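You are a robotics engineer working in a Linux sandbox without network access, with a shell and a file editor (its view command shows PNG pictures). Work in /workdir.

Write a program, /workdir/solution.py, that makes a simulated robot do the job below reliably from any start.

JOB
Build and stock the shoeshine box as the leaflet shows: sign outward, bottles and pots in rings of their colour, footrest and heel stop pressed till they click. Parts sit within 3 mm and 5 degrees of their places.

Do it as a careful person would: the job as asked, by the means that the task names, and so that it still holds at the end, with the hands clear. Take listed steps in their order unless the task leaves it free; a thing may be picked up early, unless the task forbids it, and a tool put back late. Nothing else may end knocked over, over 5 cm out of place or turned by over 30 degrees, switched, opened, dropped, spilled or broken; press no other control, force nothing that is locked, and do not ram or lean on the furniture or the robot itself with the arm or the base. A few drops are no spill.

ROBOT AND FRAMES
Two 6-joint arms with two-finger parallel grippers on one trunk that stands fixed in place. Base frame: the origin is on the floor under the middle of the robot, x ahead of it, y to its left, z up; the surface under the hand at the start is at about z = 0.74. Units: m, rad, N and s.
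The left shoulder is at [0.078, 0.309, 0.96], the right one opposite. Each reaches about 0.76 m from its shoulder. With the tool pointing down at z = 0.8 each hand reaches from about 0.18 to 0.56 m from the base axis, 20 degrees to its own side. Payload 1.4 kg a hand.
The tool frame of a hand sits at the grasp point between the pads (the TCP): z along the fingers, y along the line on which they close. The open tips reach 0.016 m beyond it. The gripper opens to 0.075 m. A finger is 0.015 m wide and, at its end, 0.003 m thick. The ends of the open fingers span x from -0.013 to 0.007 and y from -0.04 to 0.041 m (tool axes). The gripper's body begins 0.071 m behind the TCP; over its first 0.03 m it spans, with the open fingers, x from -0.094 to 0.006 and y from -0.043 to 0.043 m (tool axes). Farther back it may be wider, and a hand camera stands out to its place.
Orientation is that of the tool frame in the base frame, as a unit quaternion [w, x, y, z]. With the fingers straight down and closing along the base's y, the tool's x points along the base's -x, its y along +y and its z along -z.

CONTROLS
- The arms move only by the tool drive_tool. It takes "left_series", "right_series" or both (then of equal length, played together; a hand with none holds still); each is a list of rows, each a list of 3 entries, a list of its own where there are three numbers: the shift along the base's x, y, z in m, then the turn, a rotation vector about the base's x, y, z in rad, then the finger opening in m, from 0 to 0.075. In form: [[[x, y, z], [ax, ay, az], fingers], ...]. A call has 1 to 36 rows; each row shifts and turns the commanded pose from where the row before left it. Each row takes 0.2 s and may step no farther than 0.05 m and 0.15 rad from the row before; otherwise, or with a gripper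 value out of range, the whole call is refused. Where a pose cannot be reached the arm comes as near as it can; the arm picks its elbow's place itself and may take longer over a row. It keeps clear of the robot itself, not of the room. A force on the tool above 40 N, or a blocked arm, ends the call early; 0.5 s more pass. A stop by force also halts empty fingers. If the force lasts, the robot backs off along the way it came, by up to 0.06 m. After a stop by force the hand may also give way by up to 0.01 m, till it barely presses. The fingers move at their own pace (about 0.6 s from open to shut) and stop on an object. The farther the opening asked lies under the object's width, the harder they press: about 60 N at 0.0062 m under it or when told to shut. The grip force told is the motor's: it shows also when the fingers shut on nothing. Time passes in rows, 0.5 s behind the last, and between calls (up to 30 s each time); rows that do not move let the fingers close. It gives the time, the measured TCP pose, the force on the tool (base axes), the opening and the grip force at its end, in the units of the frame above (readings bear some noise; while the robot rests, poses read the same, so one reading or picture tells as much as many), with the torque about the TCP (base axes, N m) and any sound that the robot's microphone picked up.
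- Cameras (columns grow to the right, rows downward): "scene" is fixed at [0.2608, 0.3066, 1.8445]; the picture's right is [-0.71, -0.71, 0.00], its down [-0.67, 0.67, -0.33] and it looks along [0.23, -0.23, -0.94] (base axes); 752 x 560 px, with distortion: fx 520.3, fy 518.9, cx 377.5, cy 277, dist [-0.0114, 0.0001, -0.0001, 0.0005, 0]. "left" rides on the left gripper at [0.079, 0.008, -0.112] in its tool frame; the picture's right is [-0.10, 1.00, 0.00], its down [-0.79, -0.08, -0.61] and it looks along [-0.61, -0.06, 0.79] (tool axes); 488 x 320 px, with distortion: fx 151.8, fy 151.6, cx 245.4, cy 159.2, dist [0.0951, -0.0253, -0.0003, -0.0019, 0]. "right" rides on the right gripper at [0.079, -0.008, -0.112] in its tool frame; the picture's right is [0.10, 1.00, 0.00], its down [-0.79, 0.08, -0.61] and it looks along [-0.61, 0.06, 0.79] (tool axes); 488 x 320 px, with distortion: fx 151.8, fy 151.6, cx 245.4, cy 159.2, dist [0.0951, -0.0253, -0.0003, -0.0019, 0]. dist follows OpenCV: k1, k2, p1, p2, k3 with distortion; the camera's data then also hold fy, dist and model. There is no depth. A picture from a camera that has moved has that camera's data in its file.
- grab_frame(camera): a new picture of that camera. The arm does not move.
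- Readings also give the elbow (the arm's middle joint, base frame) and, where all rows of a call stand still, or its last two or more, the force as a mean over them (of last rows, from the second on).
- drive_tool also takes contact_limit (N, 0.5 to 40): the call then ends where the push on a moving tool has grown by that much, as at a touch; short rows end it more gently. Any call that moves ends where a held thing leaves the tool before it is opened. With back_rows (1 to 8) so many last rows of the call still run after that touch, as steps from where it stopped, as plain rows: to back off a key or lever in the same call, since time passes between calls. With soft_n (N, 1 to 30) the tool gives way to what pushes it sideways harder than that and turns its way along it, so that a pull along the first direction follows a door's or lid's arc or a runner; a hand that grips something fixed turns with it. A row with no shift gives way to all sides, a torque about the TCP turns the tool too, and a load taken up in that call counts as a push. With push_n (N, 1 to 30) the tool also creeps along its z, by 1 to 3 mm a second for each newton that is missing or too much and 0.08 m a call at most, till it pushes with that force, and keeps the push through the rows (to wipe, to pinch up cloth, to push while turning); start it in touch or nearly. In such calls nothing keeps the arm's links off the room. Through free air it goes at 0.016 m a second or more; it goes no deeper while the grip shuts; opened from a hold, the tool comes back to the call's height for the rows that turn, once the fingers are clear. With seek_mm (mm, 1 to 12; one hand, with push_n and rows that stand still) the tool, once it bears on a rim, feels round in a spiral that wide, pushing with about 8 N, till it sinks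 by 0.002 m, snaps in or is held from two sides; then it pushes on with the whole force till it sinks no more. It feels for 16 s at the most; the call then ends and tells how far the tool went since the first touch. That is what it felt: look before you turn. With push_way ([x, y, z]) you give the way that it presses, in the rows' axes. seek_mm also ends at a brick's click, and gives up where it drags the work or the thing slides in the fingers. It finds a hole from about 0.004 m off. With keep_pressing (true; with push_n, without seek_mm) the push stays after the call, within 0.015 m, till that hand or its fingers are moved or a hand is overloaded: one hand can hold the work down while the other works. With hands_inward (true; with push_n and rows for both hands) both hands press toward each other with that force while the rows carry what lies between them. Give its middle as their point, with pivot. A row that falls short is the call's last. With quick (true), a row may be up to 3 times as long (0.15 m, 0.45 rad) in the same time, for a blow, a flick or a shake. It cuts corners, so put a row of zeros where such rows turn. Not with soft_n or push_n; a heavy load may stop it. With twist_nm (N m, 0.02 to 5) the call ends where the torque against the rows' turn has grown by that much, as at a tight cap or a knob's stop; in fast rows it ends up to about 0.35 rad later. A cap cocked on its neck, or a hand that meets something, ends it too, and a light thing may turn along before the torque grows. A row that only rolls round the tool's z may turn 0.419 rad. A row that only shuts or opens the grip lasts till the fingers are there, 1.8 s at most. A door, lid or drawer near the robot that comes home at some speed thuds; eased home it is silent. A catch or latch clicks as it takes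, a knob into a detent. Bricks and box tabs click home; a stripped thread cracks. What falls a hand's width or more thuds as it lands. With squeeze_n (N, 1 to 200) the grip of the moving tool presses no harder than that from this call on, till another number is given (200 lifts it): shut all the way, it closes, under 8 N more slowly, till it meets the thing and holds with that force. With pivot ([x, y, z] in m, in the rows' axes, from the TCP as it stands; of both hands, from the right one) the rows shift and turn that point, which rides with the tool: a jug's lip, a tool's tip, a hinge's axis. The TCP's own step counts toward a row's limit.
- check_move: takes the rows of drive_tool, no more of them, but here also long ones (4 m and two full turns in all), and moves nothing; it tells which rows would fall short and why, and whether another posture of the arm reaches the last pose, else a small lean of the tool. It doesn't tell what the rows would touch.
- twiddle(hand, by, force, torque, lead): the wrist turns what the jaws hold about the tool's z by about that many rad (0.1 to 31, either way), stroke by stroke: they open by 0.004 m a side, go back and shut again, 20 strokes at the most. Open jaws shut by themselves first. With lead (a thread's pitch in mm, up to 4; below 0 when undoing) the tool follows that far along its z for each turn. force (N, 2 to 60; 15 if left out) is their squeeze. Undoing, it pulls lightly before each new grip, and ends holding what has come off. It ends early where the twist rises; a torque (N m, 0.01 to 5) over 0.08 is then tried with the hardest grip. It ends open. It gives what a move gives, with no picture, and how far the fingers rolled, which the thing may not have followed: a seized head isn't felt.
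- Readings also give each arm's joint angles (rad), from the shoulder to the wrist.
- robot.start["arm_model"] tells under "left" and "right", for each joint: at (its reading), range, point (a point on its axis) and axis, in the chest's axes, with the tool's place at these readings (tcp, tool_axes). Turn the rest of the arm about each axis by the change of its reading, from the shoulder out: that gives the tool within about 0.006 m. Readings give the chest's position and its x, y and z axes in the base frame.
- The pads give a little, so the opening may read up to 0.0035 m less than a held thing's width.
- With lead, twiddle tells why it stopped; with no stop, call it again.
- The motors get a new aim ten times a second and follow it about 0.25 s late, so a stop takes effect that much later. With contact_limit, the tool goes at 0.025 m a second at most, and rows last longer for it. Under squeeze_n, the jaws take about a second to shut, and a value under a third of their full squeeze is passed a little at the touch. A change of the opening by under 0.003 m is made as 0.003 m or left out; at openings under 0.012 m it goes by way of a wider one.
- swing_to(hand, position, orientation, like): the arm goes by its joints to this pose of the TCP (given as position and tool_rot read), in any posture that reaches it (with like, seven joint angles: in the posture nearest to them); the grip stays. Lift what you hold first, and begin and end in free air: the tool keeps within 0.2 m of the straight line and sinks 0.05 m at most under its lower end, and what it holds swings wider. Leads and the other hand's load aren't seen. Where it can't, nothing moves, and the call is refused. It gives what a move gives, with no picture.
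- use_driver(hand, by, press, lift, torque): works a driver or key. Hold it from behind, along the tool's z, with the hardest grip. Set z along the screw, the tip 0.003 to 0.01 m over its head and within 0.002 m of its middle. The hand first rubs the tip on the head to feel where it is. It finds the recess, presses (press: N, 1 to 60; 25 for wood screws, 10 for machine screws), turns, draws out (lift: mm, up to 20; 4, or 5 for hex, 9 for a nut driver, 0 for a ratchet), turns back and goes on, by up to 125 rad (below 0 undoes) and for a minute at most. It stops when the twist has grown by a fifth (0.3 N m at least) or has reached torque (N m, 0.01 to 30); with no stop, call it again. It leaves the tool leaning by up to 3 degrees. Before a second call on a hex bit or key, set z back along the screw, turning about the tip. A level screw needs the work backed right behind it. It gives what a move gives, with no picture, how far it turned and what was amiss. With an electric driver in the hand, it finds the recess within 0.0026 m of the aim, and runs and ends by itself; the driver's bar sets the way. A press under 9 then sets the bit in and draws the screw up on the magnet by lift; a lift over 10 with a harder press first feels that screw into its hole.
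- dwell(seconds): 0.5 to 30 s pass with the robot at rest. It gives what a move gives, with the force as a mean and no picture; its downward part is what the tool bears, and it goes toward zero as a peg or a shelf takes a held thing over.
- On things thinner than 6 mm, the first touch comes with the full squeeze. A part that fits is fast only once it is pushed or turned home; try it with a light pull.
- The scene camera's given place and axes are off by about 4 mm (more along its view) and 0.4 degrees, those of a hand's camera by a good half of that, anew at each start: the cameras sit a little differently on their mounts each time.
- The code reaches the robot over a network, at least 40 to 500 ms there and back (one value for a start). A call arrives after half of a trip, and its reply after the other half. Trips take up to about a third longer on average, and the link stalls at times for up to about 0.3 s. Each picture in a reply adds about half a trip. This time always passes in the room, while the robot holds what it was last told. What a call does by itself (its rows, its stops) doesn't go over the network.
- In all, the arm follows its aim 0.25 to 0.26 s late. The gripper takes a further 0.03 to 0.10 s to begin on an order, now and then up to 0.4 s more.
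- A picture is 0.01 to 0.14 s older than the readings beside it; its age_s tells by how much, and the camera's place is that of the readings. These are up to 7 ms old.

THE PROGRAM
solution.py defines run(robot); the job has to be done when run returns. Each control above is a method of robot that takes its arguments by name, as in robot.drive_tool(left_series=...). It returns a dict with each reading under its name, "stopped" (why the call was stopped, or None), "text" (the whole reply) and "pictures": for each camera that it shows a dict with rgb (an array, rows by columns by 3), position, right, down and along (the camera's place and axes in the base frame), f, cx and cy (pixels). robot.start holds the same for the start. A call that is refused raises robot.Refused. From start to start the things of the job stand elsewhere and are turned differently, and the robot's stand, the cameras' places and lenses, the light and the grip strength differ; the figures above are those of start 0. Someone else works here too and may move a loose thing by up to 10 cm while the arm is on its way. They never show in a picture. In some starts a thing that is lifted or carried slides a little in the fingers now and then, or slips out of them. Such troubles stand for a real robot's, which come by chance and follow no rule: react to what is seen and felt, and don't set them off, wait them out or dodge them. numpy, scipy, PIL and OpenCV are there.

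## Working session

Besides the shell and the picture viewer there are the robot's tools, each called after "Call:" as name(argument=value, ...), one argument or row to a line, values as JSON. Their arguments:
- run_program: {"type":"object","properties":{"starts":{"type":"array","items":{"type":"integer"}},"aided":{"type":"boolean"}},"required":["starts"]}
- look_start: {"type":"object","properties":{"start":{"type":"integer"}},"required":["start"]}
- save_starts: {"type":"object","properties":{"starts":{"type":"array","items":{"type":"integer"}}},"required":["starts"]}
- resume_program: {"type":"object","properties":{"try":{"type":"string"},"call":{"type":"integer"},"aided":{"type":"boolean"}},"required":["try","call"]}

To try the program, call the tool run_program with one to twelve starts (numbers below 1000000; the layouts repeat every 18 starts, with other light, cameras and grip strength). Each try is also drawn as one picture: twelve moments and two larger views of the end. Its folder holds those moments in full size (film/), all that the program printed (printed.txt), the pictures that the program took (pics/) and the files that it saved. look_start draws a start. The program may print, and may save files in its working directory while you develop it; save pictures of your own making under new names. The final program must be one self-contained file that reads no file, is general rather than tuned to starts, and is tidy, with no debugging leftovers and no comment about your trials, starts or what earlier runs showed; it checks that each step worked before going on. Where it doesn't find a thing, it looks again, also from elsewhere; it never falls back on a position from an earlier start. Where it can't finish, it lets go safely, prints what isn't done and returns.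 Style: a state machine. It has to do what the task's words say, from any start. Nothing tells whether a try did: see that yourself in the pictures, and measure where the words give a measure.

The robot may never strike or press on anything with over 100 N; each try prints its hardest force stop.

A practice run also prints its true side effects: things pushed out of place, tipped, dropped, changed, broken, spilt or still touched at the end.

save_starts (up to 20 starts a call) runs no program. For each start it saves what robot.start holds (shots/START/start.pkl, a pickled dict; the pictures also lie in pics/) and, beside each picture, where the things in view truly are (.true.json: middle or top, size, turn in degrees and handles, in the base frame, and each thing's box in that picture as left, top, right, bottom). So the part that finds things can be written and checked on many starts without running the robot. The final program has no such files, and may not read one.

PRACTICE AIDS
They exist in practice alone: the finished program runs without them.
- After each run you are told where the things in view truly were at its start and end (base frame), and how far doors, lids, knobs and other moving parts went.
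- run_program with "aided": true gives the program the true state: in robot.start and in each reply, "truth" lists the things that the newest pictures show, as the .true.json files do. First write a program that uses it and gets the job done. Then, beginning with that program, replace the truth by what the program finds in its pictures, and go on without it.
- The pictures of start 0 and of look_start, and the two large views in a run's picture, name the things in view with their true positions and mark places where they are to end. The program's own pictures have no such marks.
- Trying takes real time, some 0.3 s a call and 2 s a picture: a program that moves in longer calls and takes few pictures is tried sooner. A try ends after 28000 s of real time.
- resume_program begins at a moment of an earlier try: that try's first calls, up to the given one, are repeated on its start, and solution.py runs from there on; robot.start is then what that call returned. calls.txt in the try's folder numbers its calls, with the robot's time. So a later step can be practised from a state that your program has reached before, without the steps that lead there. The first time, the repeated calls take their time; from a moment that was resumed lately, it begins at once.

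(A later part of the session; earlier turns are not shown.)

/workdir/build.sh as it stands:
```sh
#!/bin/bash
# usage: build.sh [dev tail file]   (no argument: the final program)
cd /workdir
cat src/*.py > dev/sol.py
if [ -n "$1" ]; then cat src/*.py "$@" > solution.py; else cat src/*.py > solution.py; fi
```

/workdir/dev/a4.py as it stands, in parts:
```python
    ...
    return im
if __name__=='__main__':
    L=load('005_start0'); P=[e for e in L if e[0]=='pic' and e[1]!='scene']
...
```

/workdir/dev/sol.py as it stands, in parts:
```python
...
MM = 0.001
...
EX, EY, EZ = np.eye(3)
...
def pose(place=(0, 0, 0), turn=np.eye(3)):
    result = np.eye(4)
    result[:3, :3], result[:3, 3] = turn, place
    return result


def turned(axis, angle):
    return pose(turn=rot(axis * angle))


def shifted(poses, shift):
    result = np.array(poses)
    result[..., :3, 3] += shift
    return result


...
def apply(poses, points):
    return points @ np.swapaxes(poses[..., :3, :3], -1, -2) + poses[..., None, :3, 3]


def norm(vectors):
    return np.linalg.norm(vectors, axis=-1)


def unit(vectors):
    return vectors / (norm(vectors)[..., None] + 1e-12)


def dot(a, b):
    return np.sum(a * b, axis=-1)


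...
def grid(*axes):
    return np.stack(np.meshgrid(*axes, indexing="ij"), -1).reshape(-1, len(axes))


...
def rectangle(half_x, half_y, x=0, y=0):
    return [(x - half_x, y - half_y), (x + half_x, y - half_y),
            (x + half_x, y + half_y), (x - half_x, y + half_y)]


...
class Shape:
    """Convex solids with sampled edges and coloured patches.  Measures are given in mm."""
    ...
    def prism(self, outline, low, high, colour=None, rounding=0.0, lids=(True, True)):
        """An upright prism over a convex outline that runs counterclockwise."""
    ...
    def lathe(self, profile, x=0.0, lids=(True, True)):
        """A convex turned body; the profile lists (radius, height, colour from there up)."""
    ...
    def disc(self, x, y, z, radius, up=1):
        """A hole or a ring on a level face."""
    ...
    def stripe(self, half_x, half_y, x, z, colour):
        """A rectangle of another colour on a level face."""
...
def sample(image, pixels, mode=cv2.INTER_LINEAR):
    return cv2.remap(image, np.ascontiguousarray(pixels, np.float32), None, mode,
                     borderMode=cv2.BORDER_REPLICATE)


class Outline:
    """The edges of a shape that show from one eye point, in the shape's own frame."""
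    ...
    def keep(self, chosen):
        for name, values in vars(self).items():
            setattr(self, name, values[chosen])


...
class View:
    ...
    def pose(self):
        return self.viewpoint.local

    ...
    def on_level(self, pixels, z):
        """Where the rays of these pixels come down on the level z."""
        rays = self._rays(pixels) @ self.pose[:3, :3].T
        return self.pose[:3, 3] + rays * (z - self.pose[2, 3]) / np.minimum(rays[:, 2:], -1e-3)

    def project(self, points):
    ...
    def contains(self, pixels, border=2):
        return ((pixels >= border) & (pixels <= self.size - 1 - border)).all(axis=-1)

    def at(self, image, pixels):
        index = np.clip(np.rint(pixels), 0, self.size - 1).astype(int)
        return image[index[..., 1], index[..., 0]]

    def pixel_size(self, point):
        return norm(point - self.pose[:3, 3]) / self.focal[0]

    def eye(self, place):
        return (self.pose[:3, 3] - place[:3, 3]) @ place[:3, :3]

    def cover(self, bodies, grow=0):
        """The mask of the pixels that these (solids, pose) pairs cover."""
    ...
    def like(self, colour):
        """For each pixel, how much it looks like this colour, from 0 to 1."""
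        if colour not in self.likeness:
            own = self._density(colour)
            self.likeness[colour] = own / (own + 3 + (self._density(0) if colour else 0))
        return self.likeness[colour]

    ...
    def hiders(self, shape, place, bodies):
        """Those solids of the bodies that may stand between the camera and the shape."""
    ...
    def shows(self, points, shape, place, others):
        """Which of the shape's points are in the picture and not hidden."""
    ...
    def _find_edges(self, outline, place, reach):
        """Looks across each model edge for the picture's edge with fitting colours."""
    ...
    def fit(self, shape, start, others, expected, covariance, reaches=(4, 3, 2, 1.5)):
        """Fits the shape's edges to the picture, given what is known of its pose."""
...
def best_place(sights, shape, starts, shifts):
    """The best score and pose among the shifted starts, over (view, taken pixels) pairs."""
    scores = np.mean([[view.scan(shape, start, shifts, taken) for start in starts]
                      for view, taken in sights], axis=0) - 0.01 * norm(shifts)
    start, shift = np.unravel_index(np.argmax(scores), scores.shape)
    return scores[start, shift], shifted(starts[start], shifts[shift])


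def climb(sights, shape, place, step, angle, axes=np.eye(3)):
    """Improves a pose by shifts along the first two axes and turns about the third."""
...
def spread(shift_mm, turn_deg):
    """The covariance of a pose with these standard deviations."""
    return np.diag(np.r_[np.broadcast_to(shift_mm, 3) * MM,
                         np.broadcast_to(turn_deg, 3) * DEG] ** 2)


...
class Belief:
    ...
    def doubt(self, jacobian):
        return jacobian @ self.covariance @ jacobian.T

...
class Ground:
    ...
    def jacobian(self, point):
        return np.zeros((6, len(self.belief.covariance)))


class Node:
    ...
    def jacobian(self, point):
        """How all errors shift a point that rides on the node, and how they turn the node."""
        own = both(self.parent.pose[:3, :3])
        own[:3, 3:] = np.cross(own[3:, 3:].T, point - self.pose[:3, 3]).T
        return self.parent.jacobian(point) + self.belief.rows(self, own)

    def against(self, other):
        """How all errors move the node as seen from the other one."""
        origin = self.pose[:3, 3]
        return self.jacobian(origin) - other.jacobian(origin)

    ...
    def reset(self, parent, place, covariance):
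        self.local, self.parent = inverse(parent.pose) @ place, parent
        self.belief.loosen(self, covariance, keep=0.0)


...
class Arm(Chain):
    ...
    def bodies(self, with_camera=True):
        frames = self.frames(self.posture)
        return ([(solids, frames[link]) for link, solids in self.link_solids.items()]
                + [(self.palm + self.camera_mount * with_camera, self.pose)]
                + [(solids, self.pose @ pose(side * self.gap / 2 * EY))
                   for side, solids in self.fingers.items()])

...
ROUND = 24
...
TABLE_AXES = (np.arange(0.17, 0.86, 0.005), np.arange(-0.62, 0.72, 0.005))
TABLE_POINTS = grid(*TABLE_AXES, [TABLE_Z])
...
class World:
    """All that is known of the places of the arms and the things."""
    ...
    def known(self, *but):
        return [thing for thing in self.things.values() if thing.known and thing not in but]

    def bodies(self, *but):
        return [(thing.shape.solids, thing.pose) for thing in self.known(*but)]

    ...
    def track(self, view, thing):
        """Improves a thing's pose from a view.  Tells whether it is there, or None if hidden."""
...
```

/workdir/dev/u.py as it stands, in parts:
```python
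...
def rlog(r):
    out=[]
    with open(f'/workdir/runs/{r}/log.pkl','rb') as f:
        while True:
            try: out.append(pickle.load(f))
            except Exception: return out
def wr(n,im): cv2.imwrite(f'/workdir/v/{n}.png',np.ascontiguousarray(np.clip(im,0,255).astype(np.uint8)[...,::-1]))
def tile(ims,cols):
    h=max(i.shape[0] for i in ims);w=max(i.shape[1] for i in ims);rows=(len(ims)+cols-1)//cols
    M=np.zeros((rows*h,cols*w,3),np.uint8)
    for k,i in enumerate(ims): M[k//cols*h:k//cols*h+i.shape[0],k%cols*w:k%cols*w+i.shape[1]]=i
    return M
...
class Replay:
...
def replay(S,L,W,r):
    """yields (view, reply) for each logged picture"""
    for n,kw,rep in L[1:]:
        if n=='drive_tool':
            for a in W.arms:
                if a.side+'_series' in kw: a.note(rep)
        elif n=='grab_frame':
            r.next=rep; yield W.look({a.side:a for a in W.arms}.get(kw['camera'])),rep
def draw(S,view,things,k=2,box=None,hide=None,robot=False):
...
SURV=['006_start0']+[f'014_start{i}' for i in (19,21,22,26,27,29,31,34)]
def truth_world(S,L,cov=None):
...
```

View /workdir/v/a.png

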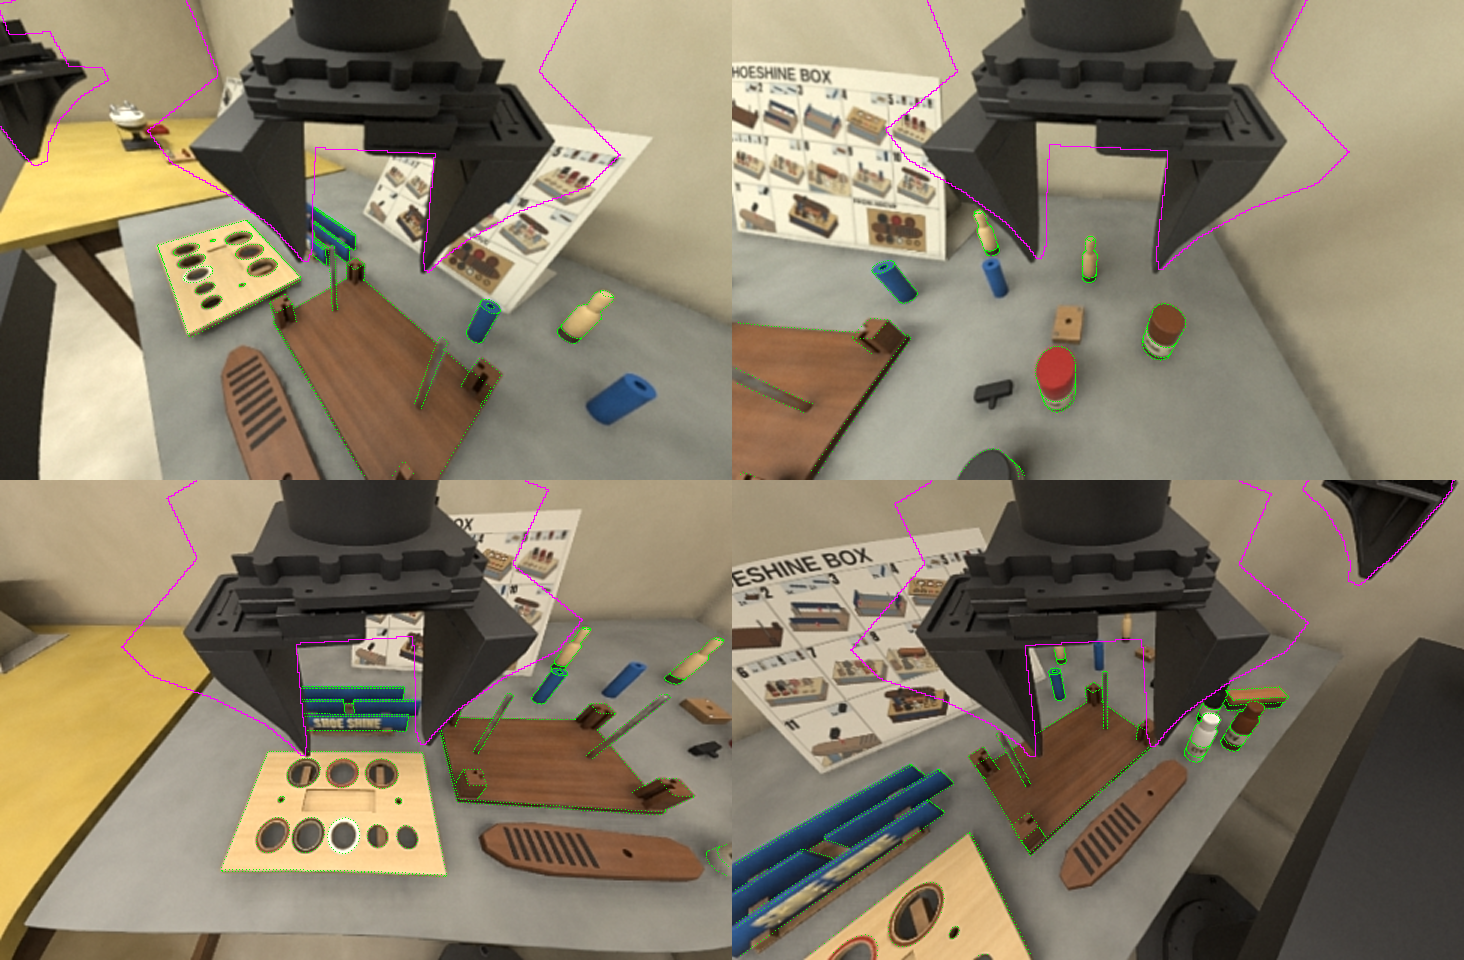

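```bash
cd /workdir; cat >> src/60_world.py <<'EOF'

    @staticmethod
    def _likely_spots(sights, shape, rest, count):
        """The spots over the table that show most of the shape's main colour."""
        colour = np.argmax(np.bincount(shape.patches["colour"], shape.patches["area"]))
        own = apply(rest, shape.patches["point"][shape.patches["colour"] == colour])
        points = TABLE_POINTS + np.quantile(own[:, 2], 0.6) * EZ
        total, weight = 0.0, 0.4
        for view, taken in sights:
            pixels = view.project(points)
            open_to_see = view.contains(pixels) & ~view.at(taken, pixels)
            total = total + open_to_see * view.at(view.like(colour), pixels)
            weight = weight + open_to_see
        heat = (total / weight).reshape([len(axis) for axis in TABLE_AXES])
        width = 0.3 * np.ptp(own[:, :2], axis=0).min() / 0.005
        heat = (cv2.GaussianBlur(heat, (0, 0), width)
                - 0.6 * cv2.GaussianBlur(heat, (0, 0), 3 * width)).ravel()
        for _ in range(count):
            spot = TABLE_POINTS[np.argmax(heat)]
            heat[norm(TABLE_POINTS - spot) < 0.8 * shape.radius] = -1
            yield spot

    def _candidates(self, kind, sights):
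        """Scored poses in which a thing of this kind may rest on the table."""
        shape = kind.shape
        for rest in kind.rests:
            middle = apply(rest, shape.middle)[0]
            narrow, wide = np.sort(np.ptp(apply(rest, shape.corners)[:, :2], axis=0))
            folds = kind.folds if abs(rest[2, 2]) > 0.99 else 1
            angle = np.clip(0.7 * narrow / wide, 0.17, 0.3) * (folds < ROUND)
            starts = [turned(EZ, yaw) @ shifted(rest, -middle * (1, 1, 0))
                      for yaw in np.arange(0, 2 * np.pi / folds, angle or 1)]
            step = 0.004 + 0.04 * wide
            for spot in self._likely_spots(sights, shape, rest, 4):
                centre = spot + middle[2] * EZ
                clear = [(view, taken) for view, taken in sights
                         if view.contains(view.project(centre), 8)
                         and not view.at(taken, view.project(centre))]
                clear = sorted(clear, key=lambda sight: sight[0].pixel_size(centre))[:4]
                if clear:
                    place = best_place(clear, shape, shifted(starts, spot),
                                       grid(*[np.arange(-4, 5) * step] * 2, [0]))[1]
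                    yield climb(clear, shape, place, step / 2, angle / 2)

    def search(self, thing, views):
        """Looks for a thing anywhere on the table, and tells whether it was found."""
        sights = [(view, view.cover(view.robot_bodies + self.bodies(thing), 1)) for view in views]
        found = sorted(self._candidates(thing.kind, sights), key=lambda each: -each[0])
        thing.scores = [each[0] for each in found]
        if not found or found[0][0] < 0.3:
            return False
        place = found[0][1]
        unsure = max(np.sqrt(np.trace(self.belief.doubt(view.viewpoint.jacobian(place[:3, 3])[:3])))
                     for view in views) / MM + 4
        thing.reset(self.ground, place, spread((unsure, unsure, 0.2), (0.1, 0.1, 6)))
        thing.known = True
        for view in sorted(views, key=lambda view: view.pixel_size(thing.middle)):
            self.track(view, thing)
        return True
EOF
./build.sh
cat > dev/w2.py <<'EOF'
from u import *
import sol as S
def survey(run,quiet=False):
    L=rlog(run); _,WT=truth_world(S,L); r=Replay(L); W=S.World(r); t0=time.time()
    for v,rep in replay(S,L,W,r): pass
    out=[]
    for t in W.things.values():
        ok=W.search(t,list(W.views))
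        c=[x for x in WT.known() if x.name[:6]==t.name[:6] and x.name[6:9].strip(' 12')==t.name[6:9].strip(' 12')]
        e=min([S.norm(x.true[:3,3]-t.pose[:3,3])*1e3 for x in c],default=-1)
        sc=t.scores+[0,0]
        out.append(f"{t.name[:3]}{t.name[-3:]} {sc[0]:.2f}/{sc[1]:.2f} {e:.0f}")
    if not quiet: print(run,'%.0fs'%(time.time()-t0),' | '.join(out))
    return W
if __name__=='__main__':
    for run in (sys.argv[1:] or SURV): W=survey(run)
    V=list(W.views); wr('a',tile([draw(S,V[i],W.known(),1.5,hide=W) for i in (1,3,5,8)],2))
EOF
cd dev; python3 w2.py
```

```text
006_start0 9s dececk 0.72/0.67 4 | fraame 0.89/0.64 6 | signel 0.61/0.36 81 | lonnel 0.51/0.44 45 | endl 1 0.51/0.41 12 | endl 2 0.51/0.41 46 | fooest 0.83/0.83 -1 | redpot 0.75/0.75 10 | blapot 0.79/0.50 9 | bropot 0.73/0.48 12 | bruush 0.84/0.84 8 | brotle 0.77/0.47 6 | blatle 0.70/0.32 7 | whitle 0.31/0.29 399 | pilr 1 0.83/0.82 133 | pilr 2 0.83/0.82 9 | daur 1 0.92/0.87 12 | daur 2 0.87/0.39 12 | bloock 0.91/0.91 -1 | heetop 0.92/0.92 -1
014_start19 9s dececk 0.80/0.66 9 | fraame 0.83/0.63 4 | signel 0.52/0.50 85 | lonnel 0.49/0.46 42 | endl 1 0.40/0.39 10 | endl 2 0.39/0.38 11 | fooest 0.80/0.77 -1 | redpot 0.78/0.78 10 | blapot 0.76/0.51 10 | bropot 0.75/0.52 9 | bruush 0.89/0.89 11 | brotle 0.71/0.38 9 | blatle 0.72/0.37 9 | whitle 0.47/0.37 526 | pilr 1 0.77/0.76 10 | pilr 2 0.76/0.38 118 | daur 1 0.90/0.89 11 | daur 2 0.88/0.44 11 | bloock 0.85/0.85 -1 | heetop 0.64/0.64 -1
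014_start21 9s dececk 0.64/0.60 9 | fraame 0.81/0.61 6 | signel 0.59/0.51 75 | lonnel 0.46/0.43 56 | endl 1 0.51/0.39 8 | endl 2 0.40/0.34 52 | fooest 0.86/0.84 -1 | redpot 0.66/0.60 7 | blapot 0.74/0.52 5 | bropot 0.72/0.50 7 | bruush 0.88/0.88 5 | brotle 0.80/0.41 4 | blatle 0.74/0.30 3 | whitle 0.45/0.40 5 | pilr 1 0.83/0.77 310 | pilr 2 0.78/0.77 8 | daur 1 0.86/0.83 6 | daur 2 0.83/0.37 4 | bloock 0.92/0.92 -1 | heetop 0.89/0.89 -1
014_start22 9s dececk 0.61/0.59 8 | fraame 0.80/0.62 6 | signel 0.58/0.46 74 | lonnel 0.43/0.41 54 | endl 1 0.40/0.40 9 | endl 2 0.40/0.38 54 | fooest 0.76/0.68 -1 | redpot 0.71/0.71 9 | blapot 0.73/0.36 9 | bropot 0.76/0.45 9 | bruush 0.85/0.85 9 | brotle 0.75/0.36 8 | blatle 0.70/0.34 8 | whitle 0.60/0.54 474 | pilr 1 0.83/0.78 8 | pilr 2 0.79/0.76 487 | daur 1 0.91/0.74 7 | daur 2 0.74/0.36 8 | bloock 0.95/0.94 -1 | heetop 0.88/0.45 -1
014_start26 9s dececk 0.66/0.62 7 | fraame 0.72/0.53 10 | signel 0.40/0.37 138 | lonnel 0.58/0.42 14 | endl 1 0.54/0.52 14 | endl 2 0.39/0.35 34 | fooest 0.85/0.68 -1 | redpot 0.71/0.71 12 | blapot 0.75/0.50 21 | bropot 0.74/0.56 10 | bruush 0.89/0.80 8 | brotle 0.84/0.37 11 | blatle 0.78/0.54 9 | whitle 0.33/0.31 156 | pilr 1 0.72/0.70 12 | pilr 2 0.74/0.70 170 | daur 1 0.94/0.85 15 | daur 2 0.85/0.37 9 | bloock 0.92/0.81 -1 | heetop 0.85/0.75 -1
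014_start27 9s dececk 0.69/0.62 10 | fraame 0.74/0.55 12 | signel 0.53/0.41 92 | lonnel 0.46/0.43 36 | endl 1 0.50/0.41 13 | endl 2 0.41/0.41 34 | fooest 0.84/0.83 -1 | redpot 0.68/0.64 10 | blapot 0.74/0.52 12 | bropot 0.64/0.49 16 | bruush 0.89/0.81 12 | brotle 0.76/0.37 10 | blatle 0.79/0.40 10 | whitle 0.47/0.33 9 | pilr 1 0.74/0.73 13 | pilr 2 0.73/0.38 115 | daur 1 0.88/0.83 9 | daur 2 0.83/0.52 12 | bloock 0.92/0.75 -1 | heetop 0.82/0.64 -1
014_start29 9s dececk 0.71/0.66 36 | fraame 0.64/0.63 18 | signel 0.49/0.48 102 | lonnel 0.46/0.46 36 | endl 1 0.35/0.34 13 | endl 2 0.49/0.34 17 | fooest 0.70/0.59 -1 | redpot 0.50/0.50 14 | blapot 0.50/0.36 14 | bropot 0.53/0.43 13 | bruush 0.48/0.40 403 | brotle 0.45/0.36 12 | blatle 0.50/0.39 12 | whitle 0.42/0.29 616 | pilr 1 0.62/0.58 196 | pilr 2 0.54/0.34 13 | daur 1 0.59/0.57 13 | daur 2 0.57/0.42 12 | bloock 0.95/0.95 -1 | heetop 0.68/0.68 -1
014_start31 9s dececk 0.62/0.47 13 | fraame 0.63/0.50 28 | signel 0.38/0.33 63 | lonnel 0.51/0.47 31 | endl 1 0.33/0.29 31 | endl 2 0.43/0.31 6 | fooest 0.59/0.52 -1 | redpot 0.52/0.52 12 | blapot 0.53/0.38 5 | bropot 0.50/0.40 7 | bruush 0.63/0.45 4 | brotle 0.55/0.43 7 | blatle 0.41/0.33 6 | whitle 0.44/0.43 656 | pilr 1 0.53/0.48 16 | pilr 2 0.61/0.52 356 | daur 1 0.55/0.49 14 | daur 2 0.51/0.29 14 | bloock 0.92/0.78 -1 | heetop 0.62/0.59 -1
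014_start34 9s dececk 0.65/0.64 6 | fraame 0.67/0.58 6 | signel 0.52/0.37 86 | lonnel 0.51/0.37 40 | endl 1 0.48/0.47 537 | endl 2 0.52/0.42 542 | fooest 0.86/0.71 -1 | redpot 0.65/0.65 6 | blapot 0.72/0.46 5 | bropot 0.69/0.47 7 | bruush 0.84/0.84 6 | brotle 0.73/0.40 4 | blatle 0.72/0.37 5 | whitle 0.43/0.31 7 | pilr 1 0.77/0.41 6 | pilr 2 0.44/0.41 600 | daur 1 0.84/0.82 6 | daur 2 0.82/0.41 8 | bloock 0.89/0.89 -1 | heetop 0.75/0.67 -1
```

```bash
cd /workdir/dev; cat >> u.py <<'EOF'
def ortho(S,view,P,x0,x1,y0,y1,res,tick=10):
    xs=np.arange(x0,x1,res);ys=np.arange(y1,y0,-res); X=np.stack([*np.meshgrid(xs,ys),np.zeros((len(ys),len(xs)))],-1)*1e-3
    im=np.clip(S.sample(view.rgb,view.project(S.apply(P,X)),cv2.INTER_CUBIC),0,255).astype(np.uint8).copy()
    for x in np.arange(np.ceil(x0/tick)*tick,x1,tick):
        for y in np.arange(np.ceil(y0/tick)*tick,y1,tick):
            big=x%(5*tick)==0 and y%(5*tick)==0
            cv2.circle(im,(int(round((x-x0)/res)),int(round((y1-y)/res))),2 if x==y==0 else int(big),(255,0,0) if big else (0,255,0),-1)
    return im
def tw(S,run):
    L=rlog(run); r,W=truth_world(S,L)
    for v,rep in replay(S,L,W,r): pass
    return W
EOF
cat > w3.py <<'EOF'
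from u import *
import sol as S
W=tw(S,'006_start0'); V=list(W.views); D=W.things['deck'].pose
P=S.shifted(D,(0,0,-0.016))
ims=[ortho(S,V[i],S.shifted(P,(0,0,z*1e-3)),-140,140,110,280,0.6) for i,z in((6,0),(6,20),(8,0),(8,20),(9,0),(10,20))]
ims+=[ortho(S,V[i],S.shifted(P,(0,0,z*1e-3)),-140,140,-100,100,0.6) for i,z in((5,16),(9,16),(10,16))]
wr('a',np.vstack([tile(ims[:6],3),tile(ims[6:],3)]))
EOF
python3 w3.py
```

```text
(no output)
```

View /workdir/v/a.png

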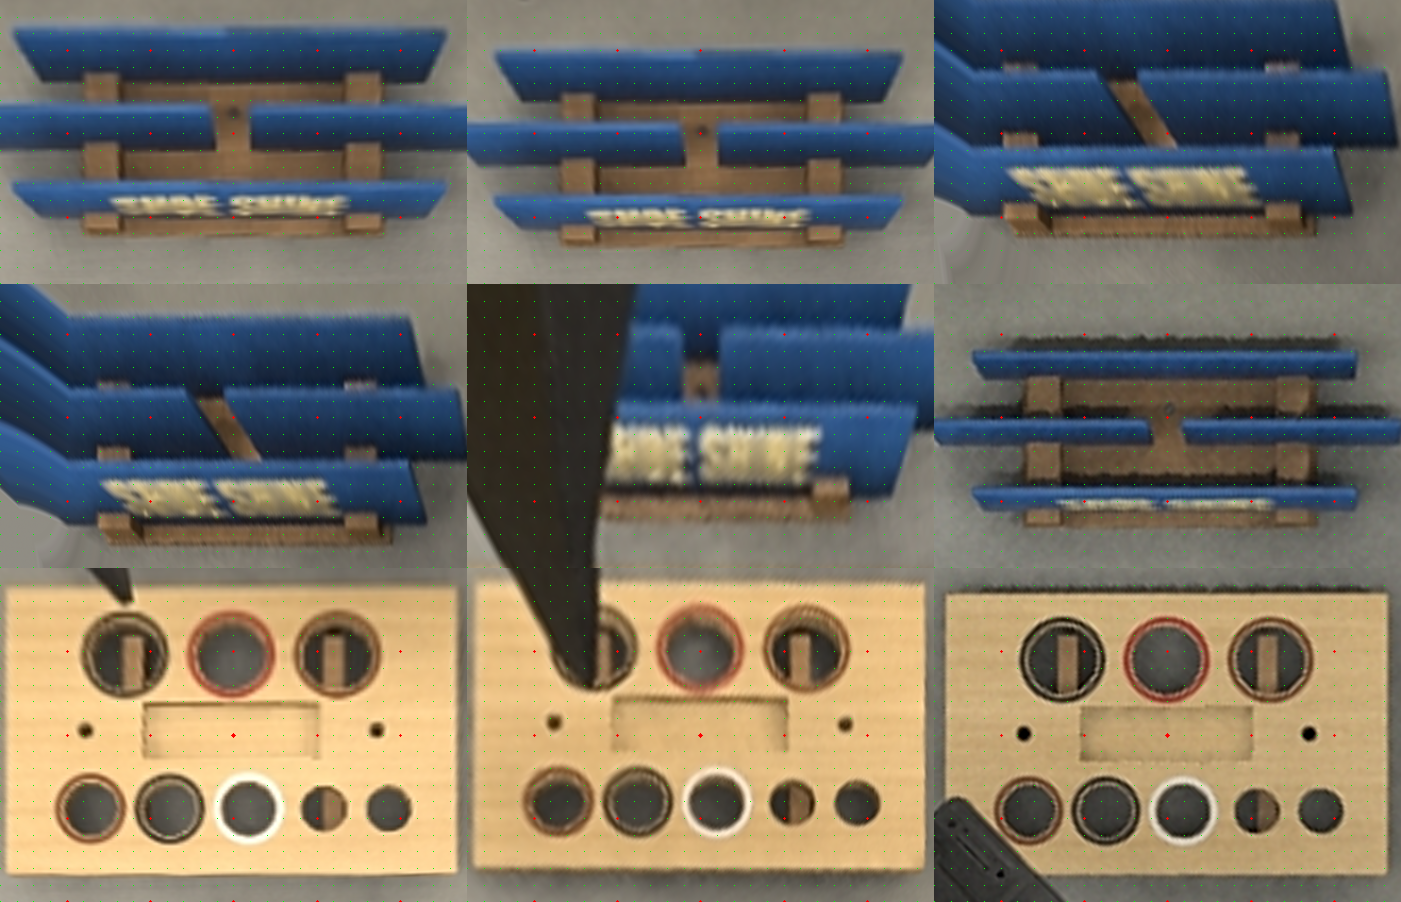

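```bash
cd /workdir/dev; cat > w4.py <<'EOF'
from u import *
import sol as S
W=tw(S,'006_start0'); V=list(W.views); v=V[10]
b=v.on_level([(200,326),(353,217)],0.742); print(b*1e3,S.norm(b[1]-b[0])*1e3); ex=S.unit(b[1]-b[0])
for px,bb in zip([(106,227),(300,104)],b):
    e=v.pose[:3,3]; d=v.on_level([px],0.9)[0]-e; t=(bb-e)@ex/(d@ex); p=e+t*d; print(p*1e3,S.norm(p-bb)*1e3,np.degrees(np.arcsin(S.unit(p-bb)[2])))
# side views of the small things: best (closest) view over all surveys
best={}
for run in SURV:
    W=tw(S,run)
    for n in('footrest','pillar 2','block','heel stop'): W.search(W.things[n],list(W.views))
    for v in W.views:
        for t,f in v.fits.items():
            if f.shown>0.9 and v.size[1]==320:
                ray=S.unit(t.middle-v.pose[:3,3]); u=v.project(t.middle+np.array([[0,0,-.01],[0,0,.01]])); w=v.project(t.middle+np.outer([-.01,.01],S.unit(np.cross(ray,S.EZ))))
                best.setdefault(t.name.strip(' 12'),[]).append((S.norm(u[1]-u[0])*S.norm(w[1]-w[0]),-ray[2]*S.norm(w[1]-w[0]),v,f.pose,ray,t.pose))
ims=[]
for n in('red pot','brown bottle','white bottle','dauber','pillar'):
    for sc,_,v,P,ray,_ in sorted(best[n],key=lambda e:-e[0])[:3 if n!='pillar' else 2]:
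        ex=S.unit(np.cross(ray,S.EZ)); Q=S.pose(P[:3,3],np.c_[ex,S.EZ,np.cross(ex,S.EZ)])
        ims.append(ortho(S,v,Q,-30,30,-20,115,0.3))
wr('a',tile(ims,7))
ims=[]
for n,z,hx,hy,res in(('footrest',18,125,35,0.36),):
    for sc,_,v,P,ray,_ in sorted(best[n],key=lambda e:-e[1])[:4]: ims.append(ortho(S,v,S.shifted(P,(0,0,z*1e-3)),-hx,hx,-hy,hy,res))
A=tile(ims,2); ims=[]
for n,z in(('brush',30),('block',14),('heel stop',0)):
    for k in(0,1):
      for sc,_,v,P,ray,_ in sorted(best[n],key=lambda e:-e[k])[:2]:
        if n=='heel stop': ims.append(ortho(S,v,P@S.turned(S.EY,-np.pi/2)@S.turned(S.EZ,-np.pi/2),-35,35,-8,32,0.2))
        else: ims.append(ortho(S,v,S.shifted(P,(0,0,z*1e-3)),-70,70,-40,40,0.4))
B=tile(ims,4); wr('b',np.vstack([A,B[:,:A.shape[1]]]))
EOF
python3 w4.py
```

```text
[[721.96 388.64 742.  ]
 [670.99 -24.57 742.  ]] 416.34098215766693
[ 863.84  371.14 1012.54] 305.9868478252808 62.14653713386101
[ 818.62  -42.78 1000.49] 298.2395523304019 60.08013492045458
```

View /workdir/v/a.png

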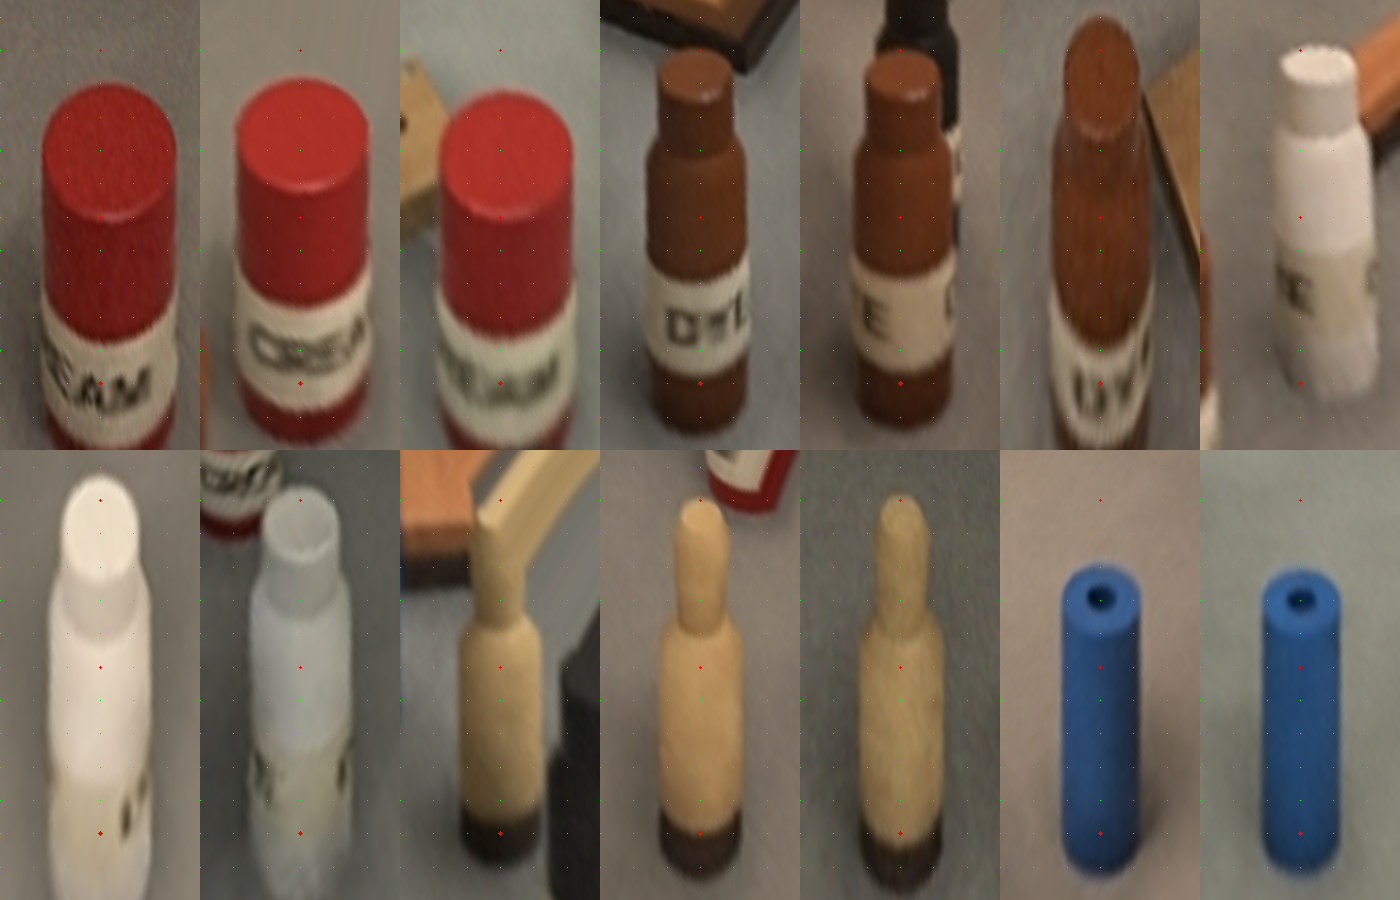

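View /workdir/v/b.png

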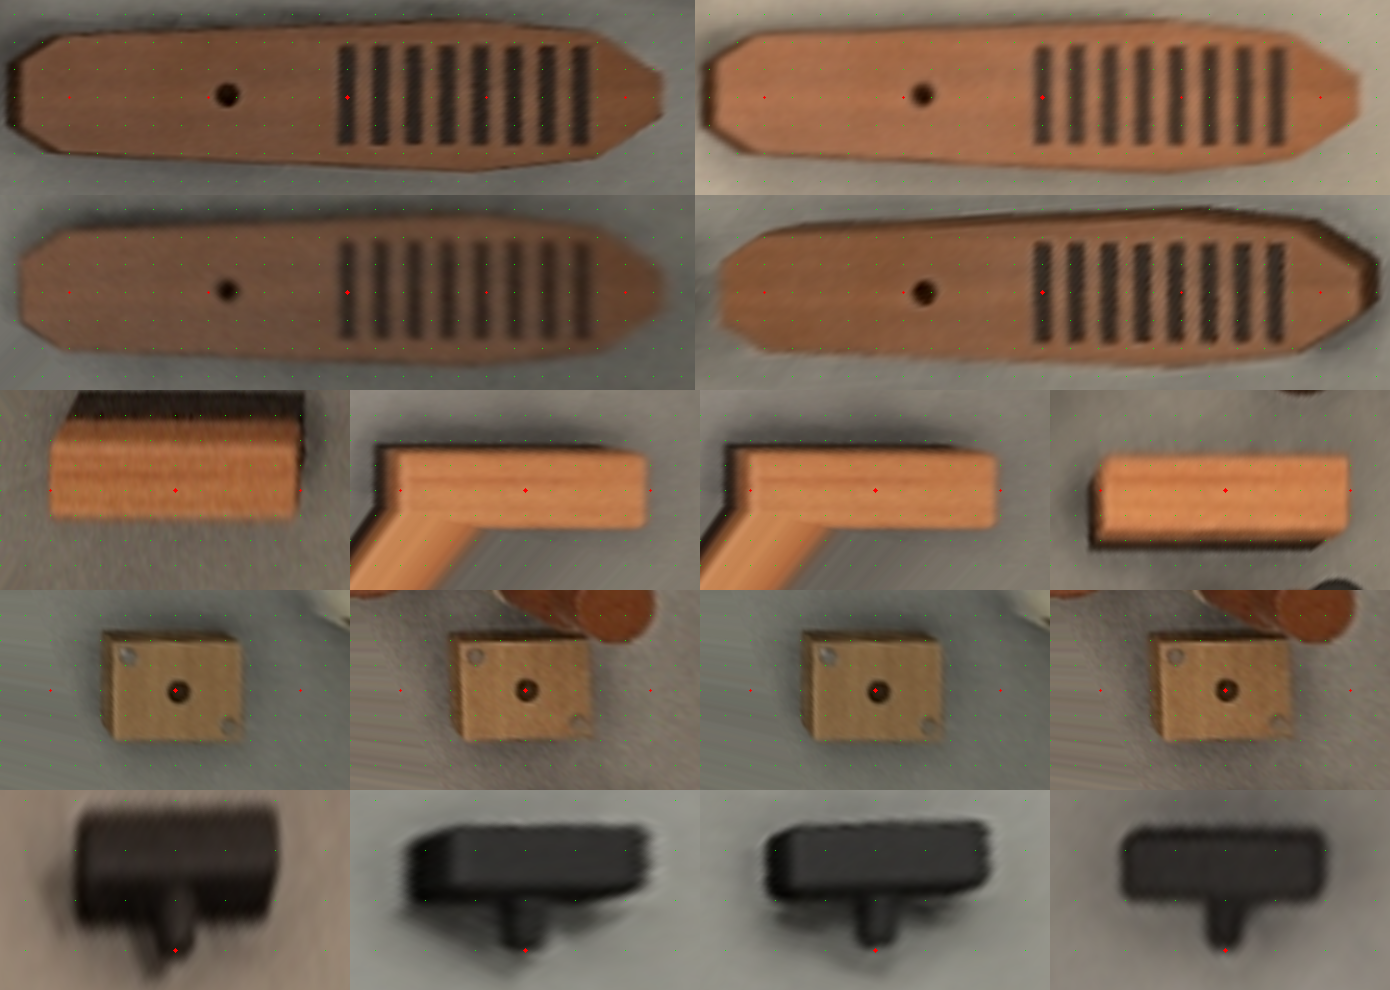

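```bash
cd /workdir/dev; cat > dims.py <<'EOF'
from u import *
import sol as S, itertools
from sol import Shape, rectangle
def cost(shape,obs):
    tot=0;n=0
    for v,P,doubt,others,start in obs:
        f=v.fit(shape,start,others,P,doubt,reaches=(2,1.5))
        o=S.Outline(shape,v.eye(f.pose)); o.keep(v.shows(o.point,shape,f.pose,others))
        if len(o.point)<12: continue
        found,across,q=v._find_edges(o,f.pose,2.5); miss=S.dot(found-v.project(S.apply(f.pose,o.point)),across)
        w=np.minimum(1,q/0.3); tot+=(w*np.exp(-0.5*(miss/0.5)**2)).mean(); n+=1
    return -tot/n
def fitdims(make,p,obs,step=1.0,rounds=2):
    for r in range(rounds):
        c0=cost(make(**p),obs); cur={}
        for k in p:
            c=[cost(make(**{**p,k:p[k]+d*step}),obs) for d in(-1,1)]; cv=c[0]+c[1]-2*c0
            d=np.clip((c[0]-c[1])/2/max(cv,1e-6),-1.5,1.5)*step; p[k]+=d; c0=cost(make(**p),obs); cur[k]=cv
    print(len(obs),'%.3f'%c0,' '.join(f'{k}={p[k]:.1f}({cur[k]*1e3:.0f})' for k in p),flush=True)
def frame(b,t,h,px,py,r,ro,rx):
    s=Shape("walnut",4,30).prism(rectangle(132,84),0,b,rounding=ro)
    for x,y in itertools.product((-px,px),(-py,py)): s.prism(rectangle(h,h,x,y),b,t,lids=(False,True))
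    for x in(-rx,rx): s.lathe([(r,b,"steel"),(r,140.5,"steel"),(2.5,142,"steel")],x,lids=(False,True))
    return s
def pot(a,b,rt,rb,r,h): return Shape('red',3,15).lathe([(min(r,rb),0,None),(r,1.5,None),(r,a,"label"),(r,b,None),(r,h-1,None),(min(r,rt),h,None)])
def bottle(a,b,c,d,rc,r,h):
    s=Shape('brown',3,15); s.lathe([(r-1.5,0,None),(r,1.5,None),(r,a,"label"),(r,b,None),(r,c,None),(rc,d,None)],lids=(True,False))
    return s.lathe([(rc,d,None),(rc,h-1,None),(rc-1,h,None)],lids=(False,True))
def dauber(a,c,d,rn,rk,hk,rt,r):
    s=Shape('birch',3,14); s.lathe([(r-1.5,0,"bristle"),(r,1.5,"bristle"),(r,a,None),(r,c,None),(rn,d,None)],lids=(True,False))
    return s.lathe([(rn,d,None),(rk,hk,None),(rt,96,None)],lids=(False,True))
def pillar(r,h,b): return Shape("blue",3,14).lathe([(r,0,None),(r,h,None)]).disc(0,0,h,b)
def brush(a,x,y,ro,X,Y): return Shape("orange",3,15).prism(rectangle(X,Y),a,30,rounding=ro).prism(rectangle(x,y),0,a,"bristle",lids=(True,False))
def foot(h,x0,y0,x1,y1,y2,x3,y3,x4,y4,hx,hr,ro,sx,sy):
    side=[(x0,y0),(x1,y1),(47,y2),(x3,y3),(x4,y4)]
    s=Shape("walnut",4,15).prism([(x,-y) for x,y in side]+side[::-1],0,h,rounding=ro).disc(hx,0,h,hr)
    for x in range(0,85,12): s.stripe(3,sy,x+sx,h,"black")
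    return s
def heel(pl,bh,t,l,ro,r):
    s=Shape("black",1.5,13).prism(rectangle(t,l,6-t),12,12+bh,rounding=ro)
    return s.lathe([(r-1.5,12-pl,None),(r,13.5-pl,None),(r,12,None)],6-t,lids=(True,False))
def block(x,y,h,r): return Shape("oak",3,14).prism(rectangle(x,y),0,h).disc(0,0,h,r)
def panel(l,t,h,ro): return Shape("blue",3,17).prism(rectangle(l,t),0,h,rounding=ro)
J={'frame':(frame,dict(b=10,t=52,h=12,px=118,py=70,r=4,ro=1,rx=85)),'red pot':(pot,dict(a=10,b=38,rt=19,rb=18.5,r=20,h=74)),'brown bottle':(bottle,dict(a=16,b=44,c=70,d=76,rc=11,r=15,h=95)),
'dauber':(dauber,dict(a=14,c=58,d=67,rn=7,rk=8.5,hk=90,rt=6,r=12.5)),'pillar':(pillar,dict(r=12,h=70,b=4.6)),'brush':(brush,dict(a=14,x=48,y=14,ro=3,X=50,Y=15.5)),
'footrest':(foot,dict(h=17,x0=-116,y0=12,x1=-100,y1=22,y2=27,x3=90,y3=22,x4=114,y4=7,hx=-43,hr=4.3,ro=1,sx=0,sy=18)),'heel stop':(heel,dict(pl=11,bh=13,t=6,l=20,ro=2,r=4)),'block':(block,dict(x=25,y=19,h=14,r=4.6)),'long panel':(panel,dict(l=113,t=3,h=42,ro=1))}
if __name__=='__main__':
    O={}
    for run in SURV:
        W=tw(S,run)
        for n in('footrest','pillar 2','block','heel stop'): W.search(W.things[n],list(W.views))
        for v in W.views:
            v.likeness={}
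            for t,f in v.fits.items():
                if f.shown>0.7 and f.support>0.5 and v.size[1]==320:
                    O.setdefault(t.name.strip(' 12'),[]).append((v,t.pose,W.belief.doubt(t.against(v.viewpoint))+S.spread((1,1,.3),(.2,.2,1)),v.hiders(t.shape,t.pose,v.robot_bodies+W.bodies(t)),f.pose))
    for n in list(J)[int(sys.argv[1])::2]:
        print(n,end=' '); fitdims(*J[n],sorted(O[n],key=lambda o:o[0].pixel_size(o[1][:3,3]))[:22],rounds=3)
EOF
export OMP_NUM_THREADS=1 OPENBLAS_NUM_THREADS=1; (python3 dims.py 0 > /tmp/d0 &  python3 dims.py 1 > /tmp/d1; wait); cat /tmp/d0 /tmp/d1
```

```text
frame 22 -0.573 b=11.2(14) t=53.2(21) h=11.8(120) px=118.2(45) py=70.1(48) r=4.1(97) ro=0.7(19) rx=84.9(32)
brown bottle 22 -0.631 a=17.6(14) b=44.3(10) c=68.1(2) d=79.4(-1) rc=11.4(105) r=14.7(223) h=94.7(13)
pillar 22 -0.907 r=11.8(646) h=69.5(25) b=4.2(92)
footrest 22 -0.746 h=18.8(5) x0=-117.7(9) y0=12.0(4) x1=-100.8(1) y1=22.1(18) y2=28.2(20) x3=92.2(4) y3=23.5(21) x4=115.1(10) y4=7.9(5) hx=-42.7(13) hr=3.8(18) ro=2.9(9) sx=0.2(32) sy=17.6(43)
block 22 -0.752 x=25.9(115) y=19.4(125) h=14.1(15) r=4.2(50)
red pot 22 -0.576 a=10.6(5) b=39.6(16) rt=19.4(-4) rb=17.0(0) r=19.5(194) h=73.3(33)
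dauber 22 -0.744 a=14.8(15) c=57.9(5) d=71.5(-1) rn=9.0(5) rk=7.3(20) hk=87.6(7) rt=6.1(97) r=12.2(291)
brush 22 -0.713 a=15.9(12) x=47.9(14) y=13.4(43) ro=3.7(25) X=50.1(41) Y=15.4(143)
heel stop 22 -0.791 pl=9.9(27) bh=13.5(92) t=7.0(76) l=19.4(126) ro=2.0(42) r=3.8(60)
long panel 22 -0.589 l=112.9(21) t=2.2(112) h=40.9(15) ro=0.1(21)
```

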